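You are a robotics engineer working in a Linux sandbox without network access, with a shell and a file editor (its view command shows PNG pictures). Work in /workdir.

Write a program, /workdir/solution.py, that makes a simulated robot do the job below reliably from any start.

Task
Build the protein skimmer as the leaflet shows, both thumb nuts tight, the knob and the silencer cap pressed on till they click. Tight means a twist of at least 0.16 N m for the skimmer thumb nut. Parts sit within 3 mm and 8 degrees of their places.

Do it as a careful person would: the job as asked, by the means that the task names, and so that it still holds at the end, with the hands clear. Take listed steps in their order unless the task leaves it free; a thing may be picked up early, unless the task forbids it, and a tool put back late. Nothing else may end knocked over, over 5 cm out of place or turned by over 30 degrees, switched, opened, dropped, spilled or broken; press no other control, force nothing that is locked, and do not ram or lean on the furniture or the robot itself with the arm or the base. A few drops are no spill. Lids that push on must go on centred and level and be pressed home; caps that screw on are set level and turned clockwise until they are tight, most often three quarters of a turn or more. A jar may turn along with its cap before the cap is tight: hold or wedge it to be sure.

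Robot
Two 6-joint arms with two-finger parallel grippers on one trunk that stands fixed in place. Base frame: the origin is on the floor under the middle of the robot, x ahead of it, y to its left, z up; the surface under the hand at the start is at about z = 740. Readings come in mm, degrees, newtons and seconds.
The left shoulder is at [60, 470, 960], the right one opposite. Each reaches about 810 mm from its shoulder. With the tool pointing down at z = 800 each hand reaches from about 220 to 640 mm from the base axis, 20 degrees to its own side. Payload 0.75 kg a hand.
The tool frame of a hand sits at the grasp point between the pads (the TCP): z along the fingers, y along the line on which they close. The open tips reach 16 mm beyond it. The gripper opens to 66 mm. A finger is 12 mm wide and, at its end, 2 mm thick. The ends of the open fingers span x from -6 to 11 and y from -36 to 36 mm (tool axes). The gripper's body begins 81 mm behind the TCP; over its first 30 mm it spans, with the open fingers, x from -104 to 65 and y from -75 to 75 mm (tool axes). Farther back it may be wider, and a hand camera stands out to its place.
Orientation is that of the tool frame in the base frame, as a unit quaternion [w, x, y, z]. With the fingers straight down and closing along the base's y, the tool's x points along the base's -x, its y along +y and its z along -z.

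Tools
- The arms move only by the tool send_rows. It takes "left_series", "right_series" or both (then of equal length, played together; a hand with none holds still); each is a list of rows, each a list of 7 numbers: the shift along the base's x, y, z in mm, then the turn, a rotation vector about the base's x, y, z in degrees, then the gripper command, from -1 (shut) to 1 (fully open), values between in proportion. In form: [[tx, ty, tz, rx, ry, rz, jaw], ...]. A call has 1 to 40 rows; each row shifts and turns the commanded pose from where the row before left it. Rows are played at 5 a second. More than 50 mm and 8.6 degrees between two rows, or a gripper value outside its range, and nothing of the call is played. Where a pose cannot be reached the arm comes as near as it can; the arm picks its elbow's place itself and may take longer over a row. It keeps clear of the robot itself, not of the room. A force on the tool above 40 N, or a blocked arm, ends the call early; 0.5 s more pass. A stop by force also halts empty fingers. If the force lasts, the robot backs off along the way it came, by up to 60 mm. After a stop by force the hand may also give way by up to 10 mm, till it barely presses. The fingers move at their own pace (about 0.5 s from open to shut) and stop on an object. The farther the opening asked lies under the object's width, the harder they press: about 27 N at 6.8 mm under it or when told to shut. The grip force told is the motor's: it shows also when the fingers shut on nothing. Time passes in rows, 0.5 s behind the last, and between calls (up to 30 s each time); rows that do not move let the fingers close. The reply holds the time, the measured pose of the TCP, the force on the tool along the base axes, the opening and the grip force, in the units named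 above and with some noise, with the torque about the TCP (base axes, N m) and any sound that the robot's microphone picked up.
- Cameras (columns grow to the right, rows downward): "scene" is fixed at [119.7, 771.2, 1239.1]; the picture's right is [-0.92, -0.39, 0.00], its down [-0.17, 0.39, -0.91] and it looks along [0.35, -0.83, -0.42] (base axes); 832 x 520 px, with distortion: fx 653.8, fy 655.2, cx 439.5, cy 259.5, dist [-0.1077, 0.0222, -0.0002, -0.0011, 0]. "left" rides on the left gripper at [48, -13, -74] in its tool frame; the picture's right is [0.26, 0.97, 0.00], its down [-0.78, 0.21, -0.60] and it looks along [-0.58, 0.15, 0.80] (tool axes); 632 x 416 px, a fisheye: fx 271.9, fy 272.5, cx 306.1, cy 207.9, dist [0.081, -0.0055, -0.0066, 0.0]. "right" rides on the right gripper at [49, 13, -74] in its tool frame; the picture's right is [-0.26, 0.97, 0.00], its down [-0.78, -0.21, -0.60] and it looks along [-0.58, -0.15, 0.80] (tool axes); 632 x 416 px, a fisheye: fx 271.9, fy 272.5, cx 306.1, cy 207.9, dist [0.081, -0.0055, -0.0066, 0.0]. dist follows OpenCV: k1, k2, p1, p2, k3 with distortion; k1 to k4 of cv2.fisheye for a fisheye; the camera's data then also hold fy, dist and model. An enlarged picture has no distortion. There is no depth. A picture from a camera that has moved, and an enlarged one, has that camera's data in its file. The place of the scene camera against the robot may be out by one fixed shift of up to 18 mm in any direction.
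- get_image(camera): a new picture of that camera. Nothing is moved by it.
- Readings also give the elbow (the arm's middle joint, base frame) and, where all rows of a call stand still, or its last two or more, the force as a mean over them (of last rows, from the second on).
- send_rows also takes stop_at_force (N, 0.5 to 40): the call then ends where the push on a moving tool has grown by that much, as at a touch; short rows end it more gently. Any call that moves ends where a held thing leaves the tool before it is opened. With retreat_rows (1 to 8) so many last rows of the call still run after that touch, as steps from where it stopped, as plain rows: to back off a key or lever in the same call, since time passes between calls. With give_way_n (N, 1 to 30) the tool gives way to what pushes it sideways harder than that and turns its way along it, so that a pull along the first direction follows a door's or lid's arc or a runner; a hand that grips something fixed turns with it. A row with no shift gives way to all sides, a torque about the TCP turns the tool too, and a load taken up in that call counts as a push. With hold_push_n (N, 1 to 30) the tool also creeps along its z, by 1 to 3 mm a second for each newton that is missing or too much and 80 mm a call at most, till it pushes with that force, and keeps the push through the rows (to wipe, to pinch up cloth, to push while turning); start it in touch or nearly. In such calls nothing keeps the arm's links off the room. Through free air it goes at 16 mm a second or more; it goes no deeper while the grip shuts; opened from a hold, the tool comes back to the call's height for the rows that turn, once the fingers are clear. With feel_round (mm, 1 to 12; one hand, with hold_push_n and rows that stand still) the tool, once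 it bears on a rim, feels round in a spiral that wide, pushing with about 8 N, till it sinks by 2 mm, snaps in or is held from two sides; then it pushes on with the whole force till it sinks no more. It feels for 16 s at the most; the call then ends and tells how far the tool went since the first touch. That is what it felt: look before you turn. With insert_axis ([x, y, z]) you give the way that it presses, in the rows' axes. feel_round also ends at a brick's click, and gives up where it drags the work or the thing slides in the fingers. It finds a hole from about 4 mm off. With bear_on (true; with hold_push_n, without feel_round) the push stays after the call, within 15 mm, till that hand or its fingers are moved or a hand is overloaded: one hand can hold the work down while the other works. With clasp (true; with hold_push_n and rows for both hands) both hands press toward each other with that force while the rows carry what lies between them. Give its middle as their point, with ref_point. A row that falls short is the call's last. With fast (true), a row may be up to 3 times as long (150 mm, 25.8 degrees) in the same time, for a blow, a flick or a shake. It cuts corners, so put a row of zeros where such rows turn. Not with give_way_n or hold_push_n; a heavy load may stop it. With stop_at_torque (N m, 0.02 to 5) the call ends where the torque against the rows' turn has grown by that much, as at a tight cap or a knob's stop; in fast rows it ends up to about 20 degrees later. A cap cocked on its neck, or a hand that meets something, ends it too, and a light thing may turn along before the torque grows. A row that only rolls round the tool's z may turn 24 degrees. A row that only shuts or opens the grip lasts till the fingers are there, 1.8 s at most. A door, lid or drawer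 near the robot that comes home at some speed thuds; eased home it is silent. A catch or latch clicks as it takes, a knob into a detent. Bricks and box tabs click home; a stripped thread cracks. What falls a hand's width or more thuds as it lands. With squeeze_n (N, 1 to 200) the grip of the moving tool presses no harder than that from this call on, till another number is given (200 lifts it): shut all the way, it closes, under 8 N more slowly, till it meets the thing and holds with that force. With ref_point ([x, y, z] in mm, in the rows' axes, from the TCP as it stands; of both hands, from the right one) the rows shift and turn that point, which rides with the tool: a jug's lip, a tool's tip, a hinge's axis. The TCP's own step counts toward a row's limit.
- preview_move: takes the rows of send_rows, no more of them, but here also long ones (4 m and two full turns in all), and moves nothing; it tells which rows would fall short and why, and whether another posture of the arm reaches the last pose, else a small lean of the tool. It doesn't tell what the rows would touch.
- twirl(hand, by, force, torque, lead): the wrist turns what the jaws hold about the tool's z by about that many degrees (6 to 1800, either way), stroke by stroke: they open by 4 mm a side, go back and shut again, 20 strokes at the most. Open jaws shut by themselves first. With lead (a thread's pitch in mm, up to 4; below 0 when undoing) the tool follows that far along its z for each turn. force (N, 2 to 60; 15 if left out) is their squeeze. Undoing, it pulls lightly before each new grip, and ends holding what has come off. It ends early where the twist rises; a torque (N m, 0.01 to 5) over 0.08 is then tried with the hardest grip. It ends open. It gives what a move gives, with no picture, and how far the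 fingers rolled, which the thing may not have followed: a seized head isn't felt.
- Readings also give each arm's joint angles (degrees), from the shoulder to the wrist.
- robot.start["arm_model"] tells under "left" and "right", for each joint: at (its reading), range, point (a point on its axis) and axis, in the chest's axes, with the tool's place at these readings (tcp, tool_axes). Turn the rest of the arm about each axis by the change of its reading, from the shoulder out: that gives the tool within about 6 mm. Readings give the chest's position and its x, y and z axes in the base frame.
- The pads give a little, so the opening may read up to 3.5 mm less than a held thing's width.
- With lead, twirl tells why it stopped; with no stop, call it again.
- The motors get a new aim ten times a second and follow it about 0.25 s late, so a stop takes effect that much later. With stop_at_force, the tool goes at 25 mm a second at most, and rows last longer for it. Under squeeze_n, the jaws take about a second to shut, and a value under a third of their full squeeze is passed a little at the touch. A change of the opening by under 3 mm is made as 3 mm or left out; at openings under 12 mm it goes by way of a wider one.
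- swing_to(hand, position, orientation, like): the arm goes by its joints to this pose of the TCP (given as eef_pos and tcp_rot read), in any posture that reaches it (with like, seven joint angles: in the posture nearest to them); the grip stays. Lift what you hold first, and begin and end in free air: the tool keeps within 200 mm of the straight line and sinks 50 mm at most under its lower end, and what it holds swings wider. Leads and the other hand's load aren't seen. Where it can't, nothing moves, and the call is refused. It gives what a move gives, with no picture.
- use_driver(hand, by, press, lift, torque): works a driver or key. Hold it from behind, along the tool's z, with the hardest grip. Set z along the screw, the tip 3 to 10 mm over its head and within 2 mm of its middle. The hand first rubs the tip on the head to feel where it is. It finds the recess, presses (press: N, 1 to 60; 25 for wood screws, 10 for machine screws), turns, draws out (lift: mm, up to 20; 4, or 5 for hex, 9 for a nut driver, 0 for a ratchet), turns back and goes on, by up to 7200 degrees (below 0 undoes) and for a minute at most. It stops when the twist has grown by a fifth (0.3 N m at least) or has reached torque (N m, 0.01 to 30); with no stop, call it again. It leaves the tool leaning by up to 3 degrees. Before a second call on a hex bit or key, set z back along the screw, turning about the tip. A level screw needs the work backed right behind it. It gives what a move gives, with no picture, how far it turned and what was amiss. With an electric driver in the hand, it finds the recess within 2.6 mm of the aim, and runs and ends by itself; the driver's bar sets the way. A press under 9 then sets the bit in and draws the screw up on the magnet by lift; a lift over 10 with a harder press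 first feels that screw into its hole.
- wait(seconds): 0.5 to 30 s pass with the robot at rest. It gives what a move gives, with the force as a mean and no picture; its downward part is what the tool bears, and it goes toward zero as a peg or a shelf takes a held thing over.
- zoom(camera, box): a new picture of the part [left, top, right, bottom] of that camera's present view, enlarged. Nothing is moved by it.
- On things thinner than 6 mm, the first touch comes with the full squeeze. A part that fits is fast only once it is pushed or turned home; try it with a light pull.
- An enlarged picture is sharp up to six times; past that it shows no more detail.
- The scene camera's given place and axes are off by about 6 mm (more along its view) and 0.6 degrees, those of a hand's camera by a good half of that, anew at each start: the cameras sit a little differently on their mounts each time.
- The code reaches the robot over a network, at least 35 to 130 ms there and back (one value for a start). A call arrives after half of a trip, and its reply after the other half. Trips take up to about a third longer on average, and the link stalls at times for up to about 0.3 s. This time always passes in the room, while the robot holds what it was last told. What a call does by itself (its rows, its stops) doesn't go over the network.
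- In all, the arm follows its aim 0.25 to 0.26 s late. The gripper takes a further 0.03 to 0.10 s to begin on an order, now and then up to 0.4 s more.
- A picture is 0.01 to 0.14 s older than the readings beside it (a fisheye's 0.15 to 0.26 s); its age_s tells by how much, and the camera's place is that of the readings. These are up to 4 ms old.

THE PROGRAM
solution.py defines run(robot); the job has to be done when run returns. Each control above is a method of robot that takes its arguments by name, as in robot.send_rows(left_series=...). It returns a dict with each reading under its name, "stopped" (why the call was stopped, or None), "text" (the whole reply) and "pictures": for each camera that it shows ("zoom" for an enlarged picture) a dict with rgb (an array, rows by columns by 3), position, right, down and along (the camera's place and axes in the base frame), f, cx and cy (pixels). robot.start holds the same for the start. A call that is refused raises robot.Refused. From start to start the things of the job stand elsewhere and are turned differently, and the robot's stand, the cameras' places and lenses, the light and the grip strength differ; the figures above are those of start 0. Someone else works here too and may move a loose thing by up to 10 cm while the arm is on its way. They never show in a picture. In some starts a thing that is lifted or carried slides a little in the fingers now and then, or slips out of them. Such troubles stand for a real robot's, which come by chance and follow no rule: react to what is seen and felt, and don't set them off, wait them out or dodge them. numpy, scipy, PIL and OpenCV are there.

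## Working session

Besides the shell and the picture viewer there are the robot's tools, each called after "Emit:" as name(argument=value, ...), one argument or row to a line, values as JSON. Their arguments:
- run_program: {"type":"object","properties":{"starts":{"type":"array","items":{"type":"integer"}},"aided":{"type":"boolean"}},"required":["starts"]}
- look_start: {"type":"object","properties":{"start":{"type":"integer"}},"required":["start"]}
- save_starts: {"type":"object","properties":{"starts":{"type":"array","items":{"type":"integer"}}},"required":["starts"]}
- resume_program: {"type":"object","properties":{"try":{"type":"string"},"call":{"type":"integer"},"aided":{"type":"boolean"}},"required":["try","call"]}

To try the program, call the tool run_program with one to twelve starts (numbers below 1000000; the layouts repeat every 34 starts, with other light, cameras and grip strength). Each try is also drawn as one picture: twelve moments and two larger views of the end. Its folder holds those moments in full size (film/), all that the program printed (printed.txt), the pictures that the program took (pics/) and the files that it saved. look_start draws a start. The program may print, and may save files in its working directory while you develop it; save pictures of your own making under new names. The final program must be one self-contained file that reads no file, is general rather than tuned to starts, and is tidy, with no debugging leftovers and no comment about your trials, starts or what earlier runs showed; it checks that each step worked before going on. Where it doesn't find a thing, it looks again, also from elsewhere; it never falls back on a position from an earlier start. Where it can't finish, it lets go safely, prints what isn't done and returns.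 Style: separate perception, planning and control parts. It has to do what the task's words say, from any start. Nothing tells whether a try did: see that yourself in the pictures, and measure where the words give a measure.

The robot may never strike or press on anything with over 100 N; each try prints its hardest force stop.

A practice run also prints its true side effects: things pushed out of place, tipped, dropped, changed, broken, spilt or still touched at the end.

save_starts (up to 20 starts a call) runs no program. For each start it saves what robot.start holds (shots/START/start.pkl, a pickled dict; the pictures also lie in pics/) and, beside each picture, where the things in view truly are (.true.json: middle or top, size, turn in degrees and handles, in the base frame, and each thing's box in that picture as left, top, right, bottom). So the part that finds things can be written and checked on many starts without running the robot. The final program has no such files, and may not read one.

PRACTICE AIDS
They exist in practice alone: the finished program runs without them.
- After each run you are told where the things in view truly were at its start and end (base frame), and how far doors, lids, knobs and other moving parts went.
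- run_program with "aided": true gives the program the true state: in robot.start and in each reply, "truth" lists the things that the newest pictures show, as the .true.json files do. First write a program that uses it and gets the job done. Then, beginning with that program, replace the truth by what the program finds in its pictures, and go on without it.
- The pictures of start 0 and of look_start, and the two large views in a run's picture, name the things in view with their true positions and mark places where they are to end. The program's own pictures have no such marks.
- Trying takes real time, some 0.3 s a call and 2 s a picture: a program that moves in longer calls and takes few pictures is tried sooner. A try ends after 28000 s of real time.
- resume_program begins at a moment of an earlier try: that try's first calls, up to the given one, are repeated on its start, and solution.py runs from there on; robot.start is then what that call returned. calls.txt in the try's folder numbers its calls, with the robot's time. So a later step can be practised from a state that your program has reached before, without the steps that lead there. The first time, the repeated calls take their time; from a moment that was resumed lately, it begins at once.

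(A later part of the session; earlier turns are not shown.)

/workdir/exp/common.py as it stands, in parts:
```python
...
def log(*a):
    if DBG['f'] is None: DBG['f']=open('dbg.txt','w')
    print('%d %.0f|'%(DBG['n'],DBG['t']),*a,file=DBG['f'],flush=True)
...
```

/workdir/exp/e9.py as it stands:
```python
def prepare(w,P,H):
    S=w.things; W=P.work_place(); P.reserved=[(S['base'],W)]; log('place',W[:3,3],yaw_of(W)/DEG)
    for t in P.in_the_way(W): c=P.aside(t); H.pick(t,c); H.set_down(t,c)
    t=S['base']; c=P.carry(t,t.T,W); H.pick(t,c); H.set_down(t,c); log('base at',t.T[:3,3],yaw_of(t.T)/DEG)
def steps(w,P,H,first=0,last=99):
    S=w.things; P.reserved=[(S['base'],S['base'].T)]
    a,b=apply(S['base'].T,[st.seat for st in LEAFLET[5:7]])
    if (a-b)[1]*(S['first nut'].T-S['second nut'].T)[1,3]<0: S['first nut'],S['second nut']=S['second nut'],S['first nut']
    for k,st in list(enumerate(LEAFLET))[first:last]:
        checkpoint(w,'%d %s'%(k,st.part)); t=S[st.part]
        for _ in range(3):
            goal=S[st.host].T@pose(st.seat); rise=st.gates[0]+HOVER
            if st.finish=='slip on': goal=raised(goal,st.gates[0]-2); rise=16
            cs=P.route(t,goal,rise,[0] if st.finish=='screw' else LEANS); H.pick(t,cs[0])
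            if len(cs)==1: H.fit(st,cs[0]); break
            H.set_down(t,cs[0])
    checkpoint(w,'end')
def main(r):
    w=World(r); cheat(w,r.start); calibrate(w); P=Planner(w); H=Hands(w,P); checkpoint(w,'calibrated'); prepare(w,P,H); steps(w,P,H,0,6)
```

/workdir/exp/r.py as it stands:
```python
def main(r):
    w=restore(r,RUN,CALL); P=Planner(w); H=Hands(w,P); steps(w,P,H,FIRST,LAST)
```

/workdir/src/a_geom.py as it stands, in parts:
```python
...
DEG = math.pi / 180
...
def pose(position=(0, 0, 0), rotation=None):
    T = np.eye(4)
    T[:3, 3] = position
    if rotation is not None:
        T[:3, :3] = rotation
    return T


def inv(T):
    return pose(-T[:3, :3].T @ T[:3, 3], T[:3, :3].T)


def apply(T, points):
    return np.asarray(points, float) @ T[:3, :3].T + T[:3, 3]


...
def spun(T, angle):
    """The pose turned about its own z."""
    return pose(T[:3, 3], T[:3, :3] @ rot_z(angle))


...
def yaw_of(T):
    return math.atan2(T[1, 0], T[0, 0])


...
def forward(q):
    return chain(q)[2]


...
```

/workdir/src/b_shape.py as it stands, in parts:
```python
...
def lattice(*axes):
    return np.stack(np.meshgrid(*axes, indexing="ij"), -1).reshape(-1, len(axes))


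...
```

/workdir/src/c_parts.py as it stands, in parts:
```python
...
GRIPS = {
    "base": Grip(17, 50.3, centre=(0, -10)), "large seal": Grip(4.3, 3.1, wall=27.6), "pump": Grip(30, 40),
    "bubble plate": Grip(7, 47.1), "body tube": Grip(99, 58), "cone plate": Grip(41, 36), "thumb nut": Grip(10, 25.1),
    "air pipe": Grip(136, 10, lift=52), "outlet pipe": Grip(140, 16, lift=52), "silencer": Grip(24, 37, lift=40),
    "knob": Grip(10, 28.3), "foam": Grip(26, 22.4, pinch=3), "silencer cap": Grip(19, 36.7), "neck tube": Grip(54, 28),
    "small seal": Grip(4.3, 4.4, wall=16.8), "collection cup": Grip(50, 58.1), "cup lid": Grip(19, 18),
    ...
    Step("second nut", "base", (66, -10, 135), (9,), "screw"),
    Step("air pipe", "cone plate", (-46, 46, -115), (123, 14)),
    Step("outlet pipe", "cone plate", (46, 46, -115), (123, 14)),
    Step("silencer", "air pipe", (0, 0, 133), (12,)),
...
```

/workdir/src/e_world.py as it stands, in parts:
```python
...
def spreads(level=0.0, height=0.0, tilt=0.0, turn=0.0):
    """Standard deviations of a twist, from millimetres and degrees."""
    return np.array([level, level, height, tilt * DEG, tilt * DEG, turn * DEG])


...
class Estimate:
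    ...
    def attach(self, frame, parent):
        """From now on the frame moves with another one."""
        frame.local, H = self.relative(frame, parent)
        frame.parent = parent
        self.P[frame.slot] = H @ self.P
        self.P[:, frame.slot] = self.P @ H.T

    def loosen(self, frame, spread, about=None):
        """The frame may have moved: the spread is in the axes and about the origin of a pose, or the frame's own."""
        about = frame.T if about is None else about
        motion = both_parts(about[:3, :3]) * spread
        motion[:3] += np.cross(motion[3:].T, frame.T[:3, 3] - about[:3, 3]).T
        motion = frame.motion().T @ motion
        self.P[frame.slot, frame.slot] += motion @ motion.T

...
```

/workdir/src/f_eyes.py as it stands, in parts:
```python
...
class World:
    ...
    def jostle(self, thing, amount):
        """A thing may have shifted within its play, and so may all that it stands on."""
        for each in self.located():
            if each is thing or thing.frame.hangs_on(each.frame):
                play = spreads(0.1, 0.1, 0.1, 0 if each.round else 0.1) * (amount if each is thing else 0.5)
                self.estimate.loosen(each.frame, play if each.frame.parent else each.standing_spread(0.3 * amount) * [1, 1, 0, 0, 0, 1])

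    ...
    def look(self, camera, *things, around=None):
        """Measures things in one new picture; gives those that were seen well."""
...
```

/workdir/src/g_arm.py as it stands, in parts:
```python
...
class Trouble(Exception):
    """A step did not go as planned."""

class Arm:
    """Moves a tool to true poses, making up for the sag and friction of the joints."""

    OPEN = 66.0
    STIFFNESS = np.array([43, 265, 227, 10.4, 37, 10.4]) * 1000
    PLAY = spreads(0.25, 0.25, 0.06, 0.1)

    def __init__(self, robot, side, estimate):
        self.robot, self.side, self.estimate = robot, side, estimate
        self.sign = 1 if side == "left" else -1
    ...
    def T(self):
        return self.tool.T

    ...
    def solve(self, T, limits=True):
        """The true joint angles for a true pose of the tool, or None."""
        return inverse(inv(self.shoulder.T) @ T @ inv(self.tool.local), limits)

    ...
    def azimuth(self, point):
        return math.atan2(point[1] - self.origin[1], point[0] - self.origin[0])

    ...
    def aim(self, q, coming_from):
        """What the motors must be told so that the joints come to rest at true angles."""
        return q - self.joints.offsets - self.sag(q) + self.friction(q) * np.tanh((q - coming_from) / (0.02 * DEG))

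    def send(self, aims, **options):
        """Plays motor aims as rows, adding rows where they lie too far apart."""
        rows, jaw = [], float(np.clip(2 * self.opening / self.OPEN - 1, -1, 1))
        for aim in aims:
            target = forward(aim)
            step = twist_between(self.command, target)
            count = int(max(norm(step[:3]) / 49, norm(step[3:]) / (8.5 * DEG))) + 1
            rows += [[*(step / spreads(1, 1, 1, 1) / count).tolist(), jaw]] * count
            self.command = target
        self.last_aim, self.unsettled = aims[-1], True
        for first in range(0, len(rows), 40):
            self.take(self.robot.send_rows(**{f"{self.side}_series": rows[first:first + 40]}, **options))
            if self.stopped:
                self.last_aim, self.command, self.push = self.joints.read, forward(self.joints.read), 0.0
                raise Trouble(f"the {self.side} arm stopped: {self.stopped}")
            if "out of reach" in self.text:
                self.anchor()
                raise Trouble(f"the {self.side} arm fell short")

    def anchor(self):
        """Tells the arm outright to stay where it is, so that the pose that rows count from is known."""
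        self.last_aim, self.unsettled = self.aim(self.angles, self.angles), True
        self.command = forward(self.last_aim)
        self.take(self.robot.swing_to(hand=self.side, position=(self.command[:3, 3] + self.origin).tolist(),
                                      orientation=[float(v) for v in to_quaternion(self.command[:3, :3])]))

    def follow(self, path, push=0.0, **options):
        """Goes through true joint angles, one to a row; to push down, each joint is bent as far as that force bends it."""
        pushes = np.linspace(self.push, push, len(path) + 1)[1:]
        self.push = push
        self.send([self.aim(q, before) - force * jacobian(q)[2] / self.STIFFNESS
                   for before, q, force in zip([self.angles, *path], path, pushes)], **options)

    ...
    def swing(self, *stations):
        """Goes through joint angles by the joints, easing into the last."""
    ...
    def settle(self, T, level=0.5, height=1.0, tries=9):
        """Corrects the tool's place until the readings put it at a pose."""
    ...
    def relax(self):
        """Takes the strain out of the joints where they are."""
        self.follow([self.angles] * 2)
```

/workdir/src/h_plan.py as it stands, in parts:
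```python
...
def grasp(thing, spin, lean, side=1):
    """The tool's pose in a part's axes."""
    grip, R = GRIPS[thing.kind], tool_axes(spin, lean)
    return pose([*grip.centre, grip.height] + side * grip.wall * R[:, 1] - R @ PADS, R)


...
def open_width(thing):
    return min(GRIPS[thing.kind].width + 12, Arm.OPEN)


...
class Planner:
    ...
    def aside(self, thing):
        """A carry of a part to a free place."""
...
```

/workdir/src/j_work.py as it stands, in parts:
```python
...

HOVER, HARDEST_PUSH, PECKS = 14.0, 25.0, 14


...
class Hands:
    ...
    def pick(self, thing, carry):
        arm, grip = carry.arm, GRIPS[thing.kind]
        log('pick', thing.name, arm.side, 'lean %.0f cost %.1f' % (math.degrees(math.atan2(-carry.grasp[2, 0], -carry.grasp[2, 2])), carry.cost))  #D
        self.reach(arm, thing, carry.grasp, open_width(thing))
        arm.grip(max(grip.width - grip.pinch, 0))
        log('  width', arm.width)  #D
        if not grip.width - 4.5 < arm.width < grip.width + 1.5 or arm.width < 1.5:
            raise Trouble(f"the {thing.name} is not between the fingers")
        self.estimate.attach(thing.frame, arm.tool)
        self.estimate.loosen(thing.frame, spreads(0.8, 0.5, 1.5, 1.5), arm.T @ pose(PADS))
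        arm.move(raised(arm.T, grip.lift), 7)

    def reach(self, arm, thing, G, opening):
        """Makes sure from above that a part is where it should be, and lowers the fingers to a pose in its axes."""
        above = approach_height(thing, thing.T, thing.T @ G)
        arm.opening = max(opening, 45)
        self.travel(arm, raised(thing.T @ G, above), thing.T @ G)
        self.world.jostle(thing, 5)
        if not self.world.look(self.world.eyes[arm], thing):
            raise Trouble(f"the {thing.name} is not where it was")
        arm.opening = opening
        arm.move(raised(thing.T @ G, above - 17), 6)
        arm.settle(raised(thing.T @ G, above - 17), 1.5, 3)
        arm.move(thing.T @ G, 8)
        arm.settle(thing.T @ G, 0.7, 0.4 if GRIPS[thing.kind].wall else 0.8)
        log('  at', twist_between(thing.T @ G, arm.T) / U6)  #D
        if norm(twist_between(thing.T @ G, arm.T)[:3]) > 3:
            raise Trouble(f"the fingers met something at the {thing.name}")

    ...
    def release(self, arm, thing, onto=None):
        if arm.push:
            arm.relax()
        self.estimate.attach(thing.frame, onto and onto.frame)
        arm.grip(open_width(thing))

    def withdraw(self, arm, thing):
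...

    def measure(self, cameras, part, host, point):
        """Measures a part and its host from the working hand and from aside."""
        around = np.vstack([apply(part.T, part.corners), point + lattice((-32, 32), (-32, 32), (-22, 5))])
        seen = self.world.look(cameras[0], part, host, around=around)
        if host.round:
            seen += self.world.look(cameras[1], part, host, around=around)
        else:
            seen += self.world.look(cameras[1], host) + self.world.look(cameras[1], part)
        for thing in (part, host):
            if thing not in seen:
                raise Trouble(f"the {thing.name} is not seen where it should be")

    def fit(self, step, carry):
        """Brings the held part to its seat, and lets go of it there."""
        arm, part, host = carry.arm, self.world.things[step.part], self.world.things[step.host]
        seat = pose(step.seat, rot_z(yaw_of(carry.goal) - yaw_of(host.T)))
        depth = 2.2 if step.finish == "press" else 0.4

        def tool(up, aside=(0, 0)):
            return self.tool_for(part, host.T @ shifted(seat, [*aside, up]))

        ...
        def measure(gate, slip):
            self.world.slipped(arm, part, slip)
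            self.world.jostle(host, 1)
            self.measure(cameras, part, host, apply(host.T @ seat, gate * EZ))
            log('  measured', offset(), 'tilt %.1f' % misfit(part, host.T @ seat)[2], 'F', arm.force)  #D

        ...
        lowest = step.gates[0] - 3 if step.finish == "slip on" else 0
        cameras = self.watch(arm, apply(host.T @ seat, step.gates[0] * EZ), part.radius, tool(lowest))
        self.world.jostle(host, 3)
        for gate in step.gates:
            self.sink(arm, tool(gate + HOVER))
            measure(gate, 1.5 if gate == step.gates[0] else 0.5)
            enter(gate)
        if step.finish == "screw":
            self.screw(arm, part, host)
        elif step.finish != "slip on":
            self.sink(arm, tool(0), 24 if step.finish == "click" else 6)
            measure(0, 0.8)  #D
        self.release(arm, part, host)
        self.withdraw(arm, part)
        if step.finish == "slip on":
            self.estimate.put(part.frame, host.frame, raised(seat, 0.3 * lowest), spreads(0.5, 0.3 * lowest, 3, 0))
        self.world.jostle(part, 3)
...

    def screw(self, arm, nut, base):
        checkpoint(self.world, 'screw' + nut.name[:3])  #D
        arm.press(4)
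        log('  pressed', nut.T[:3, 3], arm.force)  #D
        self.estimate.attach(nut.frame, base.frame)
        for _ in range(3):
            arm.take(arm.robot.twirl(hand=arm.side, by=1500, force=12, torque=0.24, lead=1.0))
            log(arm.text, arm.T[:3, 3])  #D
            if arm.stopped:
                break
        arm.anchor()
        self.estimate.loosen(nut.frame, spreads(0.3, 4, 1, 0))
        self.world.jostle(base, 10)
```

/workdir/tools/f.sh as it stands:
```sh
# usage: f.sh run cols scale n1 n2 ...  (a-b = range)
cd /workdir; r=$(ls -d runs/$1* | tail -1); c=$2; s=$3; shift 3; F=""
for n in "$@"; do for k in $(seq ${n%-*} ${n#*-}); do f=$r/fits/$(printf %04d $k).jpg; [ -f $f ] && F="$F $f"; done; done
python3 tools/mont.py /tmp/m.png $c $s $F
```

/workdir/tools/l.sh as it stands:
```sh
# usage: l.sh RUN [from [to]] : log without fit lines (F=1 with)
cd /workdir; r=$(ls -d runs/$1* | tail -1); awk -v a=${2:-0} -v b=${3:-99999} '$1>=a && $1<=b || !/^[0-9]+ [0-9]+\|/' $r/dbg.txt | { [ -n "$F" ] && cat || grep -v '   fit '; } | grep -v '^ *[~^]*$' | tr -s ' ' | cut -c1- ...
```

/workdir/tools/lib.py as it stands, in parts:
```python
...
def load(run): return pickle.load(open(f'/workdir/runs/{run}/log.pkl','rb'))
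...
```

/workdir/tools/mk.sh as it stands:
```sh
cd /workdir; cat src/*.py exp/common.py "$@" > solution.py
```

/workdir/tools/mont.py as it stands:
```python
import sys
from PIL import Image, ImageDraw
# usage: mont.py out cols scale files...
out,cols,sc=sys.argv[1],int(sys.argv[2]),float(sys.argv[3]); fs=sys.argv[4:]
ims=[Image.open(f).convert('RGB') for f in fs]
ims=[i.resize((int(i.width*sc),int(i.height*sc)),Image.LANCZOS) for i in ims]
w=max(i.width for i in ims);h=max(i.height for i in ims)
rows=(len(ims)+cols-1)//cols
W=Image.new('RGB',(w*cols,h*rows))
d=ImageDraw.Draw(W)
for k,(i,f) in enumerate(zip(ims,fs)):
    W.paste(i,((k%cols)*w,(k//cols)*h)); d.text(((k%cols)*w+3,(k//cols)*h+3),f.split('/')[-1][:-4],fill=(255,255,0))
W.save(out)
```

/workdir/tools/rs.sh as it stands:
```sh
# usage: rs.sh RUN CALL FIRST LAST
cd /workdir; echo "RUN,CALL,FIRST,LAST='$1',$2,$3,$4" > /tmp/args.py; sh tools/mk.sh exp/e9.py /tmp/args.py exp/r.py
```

```bash
cd /workdir
python3 - <<'E'
p='src/g_arm.py'; s=open(p).read()
s=s.replace('''            if self.stopped:
                self.last_aim, self.command, self.push = self.joints.read, forward(self.joints.read), 0.0
                raise Trouble(f"the {self.side} arm stopped: {self.stopped}")
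            if "out of reach" in self.text:
                self.anchor()
                raise Trouble(f"the {self.side} arm fell short")
''','''            if self.stopped or "out of reach" in self.text:
                why = self.stopped or f"the {self.side} arm fell short"
                self.anchor()
                raise Stopped(why)
''')
s=s.replace('''class Arm:
''','''class Stopped(Trouble):
    """The robot ended a move early."""


class Arm:
''',1)
s=s.replace("self.last_aim, self.unsettled = self.aim(self.angles, self.angles), True","self.last_aim, self.push, self.unsettled = self.aim(self.angles, self.angles), 0.0, True")
open(p,'w').write(s)
p='src/j_work.py'; s=open(p).read()
a=s.index("    def screw(")
s=s[:a]+'''    def screw(self, arm, nut, base, cameras):
        """Runs the held nut down its stud, stroke by stroke, and twists it tight."""
        def turned(start, angle):
            """Joint angles that take the tool clockwise round the stud."""
            stud = pose(nut.T[:3, 3])
            angles = np.linspace(0, angle, int(abs(angle) / (8 * DEG)) + 2)[1:]
            return [arm.solve(spun(stud, -a) @ inv(stud) @ start, limits=False) for a in angles]

        def grip_anew():
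            arm.grip(open_width(nut))
            arm.relax()
            self.estimate.loosen(nut.frame, spreads(0, 1))
            self.world.jostle(base, 10)
            self.measure(cameras, nut, base, nut.T[:3, 3])
            log('  nut', nut.frame.local[:3, 3], base.T[:2, 3], '%.1f' % (yaw_of(base.T) / DEG), np.array(idle))  #D
            start = pose(nut.T[:3, 3]) @ grasp(nut, arm.azimuth(nut.T[:3, 3]) + STROKE, 0)
            arm.swing(arm.solve(start, limits=False))
            arm.settle(start, 0.7, 0.8)
            self.close_on(arm, nut)

        self.estimate.attach(nut.frame, base.frame)
        seat, idle = self.world.things["cone plate"].frame.local[2, 3] + 8, []
        for _ in range(12):
            try:
                arm.follow(turned(arm.T, max(STROKE - arm.angles[5], 0)), push=2, stop_at_torque=0.14)
                idle.append(arm.torque[2])
            except Stopped:
                if nut.frame.local[2, 3] < seat + 2:
                    break
            grip_anew()
        else:
            raise Trouble(f"the {nut.name} does not run down its stud")
        for _ in range(3):
            grip_anew()
            twists = []
            while len(twists) < 4 and sum(twist > TIGHT for twist in twists) < 2:
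                arm.follow(turned(arm.T, 15 * DEG), push=3)
                twists.append(arm.torque[2] - np.median(idle))
            log('  twists', np.array(twists), arm.width)  #D
            if max(twists) > TIGHT:
                return
        raise Trouble(f"the {nut.name} does not get tight")
'''
s=s.replace("HOVER, HARDEST_PUSH, PECKS = 14.0, 25.0, 14","HOVER, HARDEST_PUSH, PECKS = 14.0, 25.0, 14\nSTROKE, TIGHT = 156 * DEG, 0.18")
s=s.replace("self.screw(arm, part, host)","self.screw(arm, part, host, cameras)")
s=s.replace('''        arm.grip(max(grip.width - grip.pinch, 0))
        log('  width', arm.width)  #D
        if not grip.width - 4.5 < arm.width < grip.width + 1.5 or arm.width < 1.5:
            raise Trouble(f"the {thing.name} is not between the fingers")
''','''        self.close_on(arm, thing)
''')
s=s.replace('''    def reach(self''','''    def close_on(self, arm, thing):
        grip = GRIPS[thing.kind]
        arm.grip(max(grip.width - grip.pinch, 0))
        log('  width', arm.width)  #D
        if not grip.width - 4.5 < arm.width < grip.width + 1.5 or arm.width < 1.5:
            raise Trouble(f"the {thing.name} is not between the fingers")

    def reach(self''')
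s=s.replace('''        if arm.push:
            arm.relax()
        self.estimate.attach(thing.frame, onto and onto.frame)
        arm.grip(open_width(thing))
''','''        if arm.push > 3:
            arm.relax()
        self.estimate.attach(thing.frame, onto and onto.frame)
        arm.grip(open_width(thing))
''')
open(p,'w').write(s)
E
sh tools/rs.sh 019_start3 561 9 17
```

```text
(no output)
```

Emit:
resume_program(
  try="019_start3",
  call=561,
  aided=true,
)

```text
start 3: the program crashed; ended at 1040 s after 24 calls; force stops 0; side effects: sk muffler is still touched; picture: runs/022_start3/film.png
truly, at the start (base frame, mm): skimmer base middle [405.0, 3.0, 812.0], turned -170.0 degrees; large seal middle [278.0, 281.0, 759.0], turned -80.0 degrees; skimmer pump middle [330.0, -129.0, 768.0], turned -18.0 degrees; bubble plate middle [416.0, 174.0, 746.0], turned 84.0 degrees; body tube middle [558.0, 72.0, 795.0], turned 22.0 degrees; cone plate middle [585.0, 306.0, 765.0], turned 169.0 degrees; outlet pipe middle [556.0, -178.0, 823.0], turned -96.0 degrees; air pipe middle [550.0, -228.0, 820.0], turned -96.0 degrees; air silencer middle [461.0, -208.0, 758.0], turned 146.0 degrees; silencer foam middle [487.0, -105.0, 756.0], turned 20.0 degrees; neck tube middle [632.0, -297.0, 772.0], turned -82.0 degrees; small seal middle [292.0, 203.0, 759.0], turned -80.0 degrees; collection cup middle [392.0, -288.0, 770.0], turned -70.0 degrees; cup lid middle [301.0, -297.0, 753.0], turned -97.0 degrees; skimmer thumb nut middle [474.0, 114.0, 748.0], turned 1.0 degrees; skimmer thumb nut middle [408.0, -137.0, 748.0], turned -145.0 degrees
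truly, at the end (base frame, mm): skimmer base middle [308.0, -4.0, 812.0], turned 95.0 degrees; large seal middle [318.0, -3.0, 754.0], turned -36.0 degrees; skimmer pump middle [319.0, -3.0, 780.0], turned 5.0 degrees; bubble plate middle [319.0, -3.0, 798.0], turned 64.0 degrees; body tube middle [319.0, -2.0, 812.0], turned 5.0 degrees; cone plate middle [305.0, -3.0, 892.0], turned 94.0 degrees; outlet pipe middle [269.0, 39.0, 827.0], turned -49.0 degrees; air pipe middle [276.0, -52.0, 825.0], turned -2.0 degrees; air silencer middle [277.0, -51.0, 911.0], turned 168.0 degrees; silencer foam middle [487.0, -105.0, 756.0], turned 20.0 degrees; neck tube middle [632.0, -297.0, 772.0], turned -82.0 degrees; small seal middle [292.0, 203.0, 759.0], turned -80.0 degrees; collection cup middle [392.0, -288.0, 770.0], turned -70.0 degrees; cup lid middle [301.0, -297.0, 753.0], turned -97.0 degrees; skimmer thumb nut middle [313.0, 63.0, 889.0], turned 136.0 degrees; skimmer thumb nut middle [323.0, -69.0, 889.0], turned -26.0 degrees
```

```bash
cd /workdir && W=200 sh tools/l.sh 022 | head -150
```

```text
561 0| CHECKPOINT 9 silencer
561 0| pick silencer right lean 0 cost 0.0
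567 1021| at [ 0.38 -0.46 -0.44 0.15 -0.29 0.07]
568 1022| width 34.9
576 1032| measured [ 1.24 0.42 27.07] tilt 0.5 F [1.3 0.8 2.6]
580 1036| aligned [0. 0.] [-0.56 0.73 15.13]
581 1038| landed [-0.84 0.02 10.93] [0.8 1.1 3.8]
582 1039| pushed 1 [-0.64 0.45 7.6 ] [0.6 1.6 3.2]
585 1040| Traceback (most recent call last):
 File "solution.py", line 1870, in run
 try: main(rec)
 File "solution.py", line 1938, in main
 w=restore(r,RUN,CALL); P=Planner(w); H=Hands(w,P); steps(w,P,H,FIRST,LAST)
 File "solution.py", line 1931, in steps
 if len(cs)==1: H.fit(st,cs[0]); break
 File "solution.py", line 1723, in fit
 enter(gate)
 File "solution.py", line 1708, in enter
 measure(gate, 0.8)
 File "solution.py", line 1679, in measure
 self.measure(cameras, part, host, apply(host.T @ seat, gate * EZ))
 File "solution.py", line 1662, in measure
 raise Trouble(f"the {thing.name} is not seen where it should be")
<run_path>.Trouble: the air pipe is not seen where it should be
```

```bash
cd /workdir; F=1 sh tools/l.sh 022 561 585 | grep fit | head -14; sh tools/f.sh 022 4 .7 575-585
```

```text
564 1018| fit right silencer q0.87 n450 [-0.2 -0.8 -0.2 0. -0. -0. ]
571 1025| fit right silencer q0.83 n450 [-0.1 -0.2 -0.2 0.4 -0.1 0. ]
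575 1032| fit right silencer q0.83 n450 [ 0. -0.1 -0.1 -0.1 0.1 0. ]
575 1032| fit right air pipe q0.00 n0 [-0.6 1.4 -0. 0.5 0.7 0.2]
576 1032| fit left silencer q0.68 n450 [-0.5 -0.1 0.4 -0.6 0. -0. ]
576 1032| fit left air pipe q0.84 n105 [ 0.7 -0. -1. -0.1 0.2 0.2]
584 1040| fit right silencer q0.80 n450 [ 0.1 0.3 -0.2 0.4 -0. 0. ]
584 1040| fit right air pipe q0.00 n0 [0. 0. 0. 0. 0. 0.]
585 1040| fit left silencer q0.71 n450 [ 0. -0. 0.4 -0.6 -0. 0.1]
585 1040| fit left air pipe q0.91 n30 [ 0.4 -0.8 -0.3 0.1 0.1 0.2]
 if len(cs)==1: H.fit(st,cs[0]); break
 File "solution.py", line 1723, in fit
```

View /tmp/m.png

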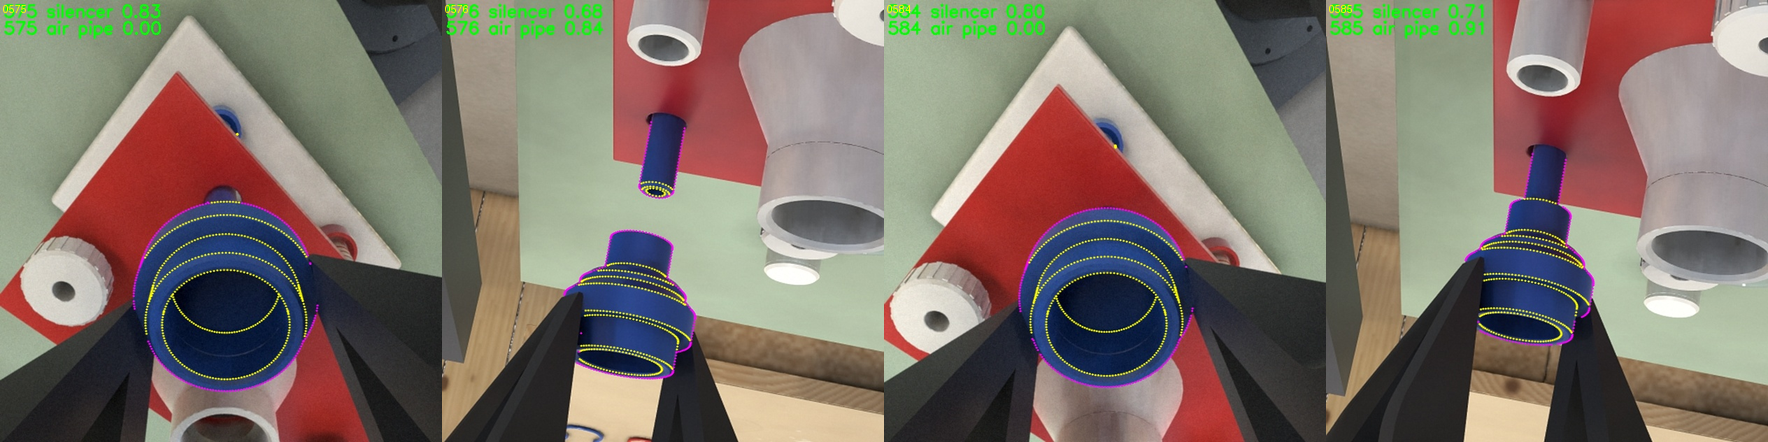

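```bash
cd /workdir && python3 - <<'E'
p='src/j_work.py'; s=open(p).read()
a=s.index("    def measure(self, cameras"); b=s.index("    def fit(self")
s=s[:a]+'''    def measure(self, cameras, part, host, point):
        """Measures a part against the skimmer, from the working hand and from aside."""
        base, plate = self.world.things["base"], self.world.things["cone plate"]
        marks = [plate] * (plate.frame.parent is base.frame and plate not in (part, host)) + [host]
        around = np.vstack([apply(part.T, part.corners), point + lattice((-32, 32), (-32, 32), (-22, 5))])
        seen = self.world.look(cameras[1], base) if host is base else []
        seen += self.world.look(cameras[1], *(thing for thing in marks if thing is not base), part, around=around)
        seen += self.world.look(cameras[0], *marks, part, around=around)
        if not set(marks) & set(seen):
            raise Trouble(f"the {host.name} is not seen where it should be")
        if part not in seen:
            raise Trouble(f"the {part.name} is not seen where it should be")

'''+s[b:]
open(p,'w').write(s)
p='src/c_parts.py'; s=open(p).read()
s=s.replace('"cone plate", (-46, 46, -115)','"base", (-46, 36, 12)').replace('"cone plate", (46, 46, -115)','"base", (46, 36, 12)')
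open(p,'w').write(s)
E
sh tools/rs.sh 019_start3 561 9 17
```

```text
(no output)
```

Emit:
resume_program(
  try="019_start3",
  call=561,
  aided=true,
)

```text
start 3: the program crashed; ended at 1112 s after 84 calls; force stops 0; side effects: sk foam is still touched; picture: runs/023_start3/film.png
truly, at the start (base frame, mm): skimmer base middle [405.0, 3.0, 812.0], turned -170.0 degrees; large seal middle [278.0, 281.0, 759.0], turned -80.0 degrees; skimmer pump middle [330.0, -129.0, 768.0], turned -18.0 degrees; bubble plate middle [416.0, 174.0, 746.0], turned 84.0 degrees; body tube middle [558.0, 72.0, 795.0], turned 22.0 degrees; cone plate middle [585.0, 306.0, 765.0], turned 169.0 degrees; outlet pipe middle [556.0, -178.0, 823.0], turned -96.0 degrees; air pipe middle [550.0, -228.0, 820.0], turned -96.0 degrees; air silencer middle [461.0, -208.0, 758.0], turned 146.0 degrees; silencer foam middle [487.0, -105.0, 756.0], turned 20.0 degrees; neck tube middle [632.0, -297.0, 772.0], turned -82.0 degrees; small seal middle [292.0, 203.0, 759.0], turned -80.0 degrees; collection cup middle [392.0, -288.0, 770.0], turned -70.0 degrees; cup lid middle [301.0, -297.0, 753.0], turned -97.0 degrees; skimmer thumb nut middle [474.0, 114.0, 748.0], turned 1.0 degrees; skimmer thumb nut middle [408.0, -137.0, 748.0], turned -145.0 degrees
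truly, at the end (base frame, mm): skimmer base middle [308.0, -4.0, 812.0], turned 95.0 degrees; large seal middle [318.0, -3.0, 754.0], turned -36.0 degrees; skimmer pump middle [319.0, -3.0, 780.0], turned 5.0 degrees; bubble plate middle [319.0, -3.0, 798.0], turned 64.0 degrees; body tube middle [318.0, -2.0, 812.0], turned 5.0 degrees; cone plate middle [305.0, -5.0, 892.0], turned 95.0 degrees; outlet pipe middle [269.0, 39.0, 827.0], turned -50.0 degrees; air pipe middle [276.0, -53.0, 824.0], turned -2.0 degrees; air silencer middle [276.0, -53.0, 903.0], turned 168.0 degrees; silencer foam middle [487.0, -105.0, 764.0], turned 19.0 degrees; neck tube middle [632.0, -297.0, 772.0], turned -82.0 degrees; small seal middle [292.0, 203.0, 759.0], turned -80.0 degrees; collection cup middle [392.0, -288.0, 770.0], turned -70.0 degrees; cup lid middle [301.0, -297.0, 753.0], turned -97.0 degrees; skimmer thumb nut middle [313.0, 63.0, 889.0], turned 136.0 degrees; level knob middle [269.0, 38.0, 899.0], turned -36.0 degrees
```

```bash
cd /workdir && W=200 sh tools/l.sh 023 | head -150
```

```text
561 0| CHECKPOINT 9 silencer
561 0| pick silencer right lean 0 cost 0.0
569 1022| at [ 0.41 -0.46 0.34 0.09 -0.19 -0.04]
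570 1024| width 34.9
578 1034| measured [ 0.26 0.65 27.35] tilt 0.9 F [0.3 0.1 2.5]
580 1037| aligned [0. 0.] [ 0.38 0.1 15.26]
581 1038| landed [ 0.12 0.06 11.37] [0.6 0.9 3.4]
582 1040| pushed 1 [-0.54 0.59 8.4 ] [-3.8 -7.4 0.2]
585 1041| measured [-0.93 -0.53 8.87] tilt 0.3 F [-2.5 -6.5 -0.1]
586 1043| sink 0 [-0.43 0.16 0.16] [0.7 1.7 3. ]
587 1044| pressed 6 [-0.47 -0.04 -1.03] [1.4 2.6 8.1]
591 1047| measured [ 0.18 -1.98 -0.97] tilt 0.6 F [2.7 5.5 0.6]
596 1051| DONE silencer [ 0.44 -1.52 -0.94] tilt 1.1
596 1051| CHECKPOINT 10 knob
596 1051| pick knob right lean 10 cost 0.3
601 1060| at [ 0.24 -0.14 0.32 0.19 -0.33 0.09]
602 1061| width 26.7
611 1077| measured [-1.54 4.1 23.66] tilt 1.1 F [-0.2 2.2 2.2]
613 1080| aligned [0. 0.] [ 0.18 -0.39 15.81]
614 1082| landed [-1.09 -0.21 9.52] [1. 2.9 2.8]
617 1083| measured [0.46 0.39 9.13] tilt 0.2 F [1.2 3.4 2.7]
618 1085| sink 0 [-0.65 -0.21 1.16] [0.3 2.3 3.6]
619 1086| sink 0 [-0.32 0.32 1.17] [ -5.4 -12.2 -0.4]
620 1087| sink 5 [-0.34 -0.02 0.98] [-1.4 -2. 5.1]
621 1088| TEXT send_rows heard: snap
621 1088| pressed 24 [-2.26 -4.09 -1.69] [ 3.8 8.8 23.4]
625 1090| measured [ 0.64 -0.24 0.29] tilt 0.9 F [ 3.3 7.1 -0.4]
630 1095| DONE knob [2.78 0.28 0.56] tilt 0.1
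630 1095| CHECKPOINT 11 foam
630 1095| pick foam right lean 0 cost 0.3
642 1109| at [ 0.19 0.29 -1.3 0.1 -0.17 0.24]
643 1110| width 19.5
644 1111| TEXT send_rows stopped in row 1 (right hand): the held thing left the tool; the commanded pose is now the measured one
645 1112| Traceback (most recent call last):
 File "solution.py", line 1871, in run
 try: main(rec)
 File "solution.py", line 1939, in main
 w=restore(r,RUN,CALL); P=Planner(w); H=Hands(w,P); steps(w,P,H,FIRST,LAST)
 File "solution.py", line 1931, in steps
 cs=P.route(t,goal,rise,[0] if st.finish=='screw' else LEANS); H.pick(t,cs[0])
 File "solution.py", line 1594, in pick
 arm.move(raised(arm.T, grip.lift), 7)
 File "solution.py", line 1176, in move
 self.follow(self.straight(self.T, T, step), **options)
 File "solution.py", line 1867, in fol
 before=[a.angles,*path][-2]; follow(a,path,**k); a.robot.log[-1].update(side=a.side,want=path[-1]-a.joints.offsets,d=path[-1]-before,aim=a.last_aim,got=a.joints.read,rows=len(path))
 File "solution.py", line 1146, in follow
 self.send([self.aim(q, before) - force * jacobian(q)[2] / self.STIFFNESS
 for before, q, force in zip([self.angles, *path], path, pushes)], **options)
 File "solution.py", line 1133, in send
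 raise Stopped(why)
<run_path>.Stopped: stopped in row 1 (right hand): the held thing left the tool; the commanded pose is now the measured one
```

```bash
cd /workdir; python3 - <<'E'
import sys; sys.path.insert(0,'/workdir/tools')
from lib import *
for e in load('023_start3'):
    if e['n']>=641 or e['n']==621: print(e['n'],e['call'],e['rep']['right_grip_width'],e['rep']['right_gripper_force'],e['rep'].get('heard'))
E
sed -i 's/"foam": Grip(26, 22.4, pinch=3)/"foam": Grip(26, 22.4, pinch=7)/' src/c_parts.py
python3 - <<'E'
p='/workdir/src/j_work.py'; s=open(p).read()
s=s.replace("if not grip.width - 4.5 < arm.width < grip.width + 1.5 or arm.width < 1.5:","if not grip.width - (8 if thing.kind == 'foam' else 4.5) < arm.width < grip.width + 1.5 or arm.width < 1.5:")
open(p,'w').write(s)
E
sh tools/rs.sh 023_start3 630 11 17
```

```text
621 send_rows 26.8 24.0 snap
641 send_rows 34.8 0.0 None
642 send_rows 34.8 0.0 None
643 send_rows 19.5 2.4 None
644 send_rows 19.6 2.2 None
645 swing_to 19.6 2.6 None
```

Emit:
resume_program(
  try="023_start3",
  call=630,
  aided=true,
)

```text
start 3: the program crashed; ended at 1282 s after 159 calls; force stops 1, the hardest at 40 N; side effects: sk neck is still touched; picture: runs/024_start3/film.png
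truly, at the start (base frame, mm): skimmer base middle [405.0, 3.0, 812.0], turned -170.0 degrees; large seal middle [278.0, 281.0, 759.0], turned -80.0 degrees; skimmer pump middle [330.0, -129.0, 768.0], turned -18.0 degrees; bubble plate middle [416.0, 174.0, 746.0], turned 84.0 degrees; body tube middle [558.0, 72.0, 795.0], turned 22.0 degrees; cone plate middle [585.0, 306.0, 765.0], turned 169.0 degrees; outlet pipe middle [556.0, -178.0, 823.0], turned -96.0 degrees; air pipe middle [550.0, -228.0, 820.0], turned -96.0 degrees; air silencer middle [461.0, -208.0, 758.0], turned 146.0 degrees; silencer foam middle [487.0, -105.0, 756.0], turned 20.0 degrees; neck tube middle [632.0, -297.0, 772.0], turned -82.0 degrees; small seal middle [292.0, 203.0, 759.0], turned -80.0 degrees; collection cup middle [392.0, -288.0, 770.0], turned -70.0 degrees; cup lid middle [301.0, -297.0, 753.0], turned -97.0 degrees; skimmer thumb nut middle [474.0, 114.0, 748.0], turned 1.0 degrees; skimmer thumb nut middle [408.0, -137.0, 748.0], turned -145.0 degrees
truly, at the end (base frame, mm): skimmer base middle [308.0, -4.0, 812.0], turned 95.0 degrees; large seal middle [318.0, -3.0, 755.0], turned -36.0 degrees; skimmer pump middle [319.0, -3.0, 780.0], turned 5.0 degrees; bubble plate middle [319.0, -3.0, 798.0], turned 64.0 degrees; body tube middle [319.0, -2.0, 812.0], turned 5.0 degrees; cone plate middle [306.0, -4.0, 892.0], turned 95.0 degrees; outlet pipe middle [268.0, 39.0, 827.0], turned -50.0 degrees; air pipe middle [276.0, -53.0, 824.0], turned -1.0 degrees; air silencer middle [276.0, -54.0, 903.0], turned 170.0 degrees; silencer foam middle [276.0, -54.0, 917.0], turned 50.0 degrees; neck tube middle [322.0, -1.0, 936.0], turned -41.0 degrees; small seal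 middle [325.0, 2.0, 967.0], turned -12.0 degrees; collection cup middle [392.0, -288.0, 770.0], turned -70.0 degrees; cup lid middle [301.0, -297.0, 753.0], turned -97.0 degrees; skimmer thumb nut middle [313.0, 63.0, 889.0], turned 136.0 degrees; skimmer thumb nut middle [323.0, -69.0, 889.0], turned -26.0 degrees
```

```bash
cd /workdir && W=200 sh tools/l.sh 024 | head -150
```

```text
630 0| CHECKPOINT 11 foam
630 0| pick foam right lean 0 cost 0.3
638 1106| at [ 0.13 -0.2 -0.14 -0. -0.17 -0.07]
639 1108| width 17.1
647 1117| measured [ 2.37 0.53 26.73] tilt 1.3 F [1.9 6.6 2.2]
649 1120| aligned [0. 0.] [-0.65 -0.5 21.15]
650 1121| landed [-0.87 -0.72 16.95] [ 0.1 -0.2 2.2]
651 1122| pushed 1 [ 0.04 -0.49 15.68] [-3.7 -7.8 -0.9]
652 1124| pushed 6 [-3.25 -0.37 7.76] [1.7 1.3 2.8]
655 1125| measured [-1.41 0.28 7.39] tilt 1.3 F [0.6 1.5 2.9]
656 1127| sink 0 [-0.18 -0.9 1.18] [ 6.1 11.9 0.7]
657 1128| sink 0 [ 0.27 -2.24 1.04] [-3.4 -9.8 -2.1]
658 1129| sink 5 [-0.66 -1.99 -2.14] [-3.9 -8.8 0.8]
659 1130| pressed 6 [-1.37 -2.94 -3.84] [4.5 8.3 8.6]
663 1132| measured [ 0.11 -0.11 -2.51] tilt 1.3 F [ 4.3 7.5 -0.7]
668 1137| DONE foam [ 0.2 -0.77 -1.88] tilt 0.5
668 1137| CHECKPOINT 12 silencer cap
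668 1137| pick silencer cap right lean 0 cost 0.1
676 1149| at [ 0.21 -0.82 0.75 0. -0.15 -0.14]
677 1150| width 36.1
685 1160| measured [ 0.74 -1.6 38.86] tilt 0.7 F [-4.1 -8.9 -2.7]
687 1164| aligned [0. 0.] [-0.28 -0.67 25.97]
688 1165| landed [-1.54 -0.08 20.5 ] [1.8 3.9 2.4]
691 1166| measured [ 0.26 -0.11 17.4 ] tilt 0.2 F [0.9 1.6 2.8]
693 1166| measured [-0.02 0.12 17.75] tilt 0.3 F [0.9 1.6 2.8]
696 1171| aligned [0. 0.] [-0.49 0.99 11.67]
697 1172| landed [-1.16 0. 7.39] [0.7 2.3 3.7]
700 1174| measured [0.03 0.07 6.23] tilt 0.0 F [0. 1.5 3.1]
701 1176| sink 0 [-0.18 -0.79 0.17] [0.7 1.7 3.2]
702 1177| pressed 24 [-0.63 -3.04 -3.53] [ 0.9 0.1 20.8]
706 1179| measured [ 0.19 -0.3 -1.89] tilt 3.2 F [5.4 9.9 0.9]
711 1184| DONE silencer cap [ 0.17 0.03 -0.8 ] tilt 1.8
711 1184| CHECKPOINT 13 neck tube
711 1184| pick neck tube right lean 10 cost 0.1
719 1196| at [-0.41 -0.53 0.83 0.03 0.06 0.12]
720 1197| width 26.2
728 1208| measured [ 1.47 -1.96 27.88] tilt 0.1 F [-0.3 -0.4 -1.9]
731 1211| aligned [0. 0.] [-1.26 0.47 17.74]
732 1213| landed [ 0.74 -1.39 9.5 ] [-1.6 -1.9 0.4]
735 1214| measured [0.32 0.26 9.17] tilt 0.1 F [-2. -1.9 0.6]
736 1216| sink 0 [-0.18 -1.25 0.56] [2.4 1.7 3.3]
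737 1218| pressed 6 [-0.31 -1.45 -0.25] [4.9 9.5 8.2]
741 1220| measured [ 0.09 -0.05 0.45] tilt 0.4 F [ 2.5 6.3 -0.1]
746 1225| DONE neck tube [ 0.38 -0.65 0.39] tilt 0.7
746 1225| CHECKPOINT 14 small seal
746 1225| pick small seal left lean 0 cost 3.2
752 1234| at [-0.38 0.38 -0.24 -0.03 0.21 0.25]
753 1234| width 4.5
762 1249| measured [-0.75 -0.31 63. ] tilt 0.2 F [-5.3 10.7 -3.5]
765 1253| aligned [0. 0.] [-0.05 0.37 52.68]
766 1254| landed [ 0.18 -0.02 48.68] [ 5.3 -7.5 10.2]
769 1256| measured [ 0.44 0.57 48.61] tilt 0.4 F [ 4.1 -8.6 8.5]
774 1260| DONE small seal [ 0.43 0.68 48.6 ] tilt 0.4
774 1260| push small seal left lean 10
780 1268| width 29.4
781 1271| sink 0 [ 0.23 -2.11 45.41] [ 3. -6.9 8.3]
782 1272| sink 0 [ 0.83 -2.08 44.82] [ 2.6 -4.2 12.6]
783 1274| sink 5 [ 0.17 -1.66 44.46] [-1.5 3.6 12.5]
784 1275| sink 10 [-0.01 -0.94 43.94] [ 2. -4.6 21.1]
785 1276| sink 15 [-0.29 0.42 42.01] [-3.1 7.6 19. ]
786 1278| sink 20 [-3.45 0.62 34.5 ] [-0.4 1.2 23.3]
787 1280| sink 20 [-2.75 -1.12 33.37] [ 2.3 -5.5 31.7]
788 1281| TEXT send_rows stops so far: 1, the hardest at 40 N / stopped in row 5 (left hand): the force on the tool passed its limit at 40 N (the readings are from after the stop); the commanded pose 
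789 1282| TEXT swing_to stops so far: 1, the hardest at 40 N
789 1282| Traceback (most recent call last):
 File "solution.py", line 1871, in run
 try: main(rec)
 File "solution.py", line 1939, in main
 w=restore(r,RUN,CALL); P=Planner(w); H=Hands(w,P); steps(w,P,H,FIRST,LAST)
 File "solution.py", line 1932, in steps
 if len(cs)==1: H.fit(st,cs[0]); break
 File "solution.py", line 1739, in fit
 self.push(step)
 File "solution.py", line 1772, in push
 self.sink(arm, host.T @ seat @ G, 24 if step.finish == "click" else 6)
 File "solution.py", line 1746, in sink
 arm.move(raised(T, left - stride), 2.6, push=push)
 File "solution.py", line 1176, in move
 self.follow(self.straight(self.T, T, step), **options)
 File "solution.py", line 1867, in fol
 before=[a.angles,*path][-2]; follow(a,path,**k); a.robot.log[-1].update(side=a.side,want=path[-1]-a.joints.offsets,d=path[-1]-before,aim=a.last_aim,got=a.joints.read,rows=len(path))
 File "solution.py", line 1146, in follow
 self.send([self.aim(q, before) - force * jacobian(q)[2] / self.STIFFNESS
 for before, q, force in zip([self.angles, *path], path, pushes)], **options)
 File "solution.py", line 1133, in send
 raise Stopped(why)
<run_path>.Stopped: stopped in row 5 (left hand): the force on the tool passed its limit at 40 N (the readings are from after the stop); the commanded pose is now the measured one
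```

```bash
cd /workdir; sh tools/f.sh 024 4 .7 705-711 768-780
```

```text
(no output)
```

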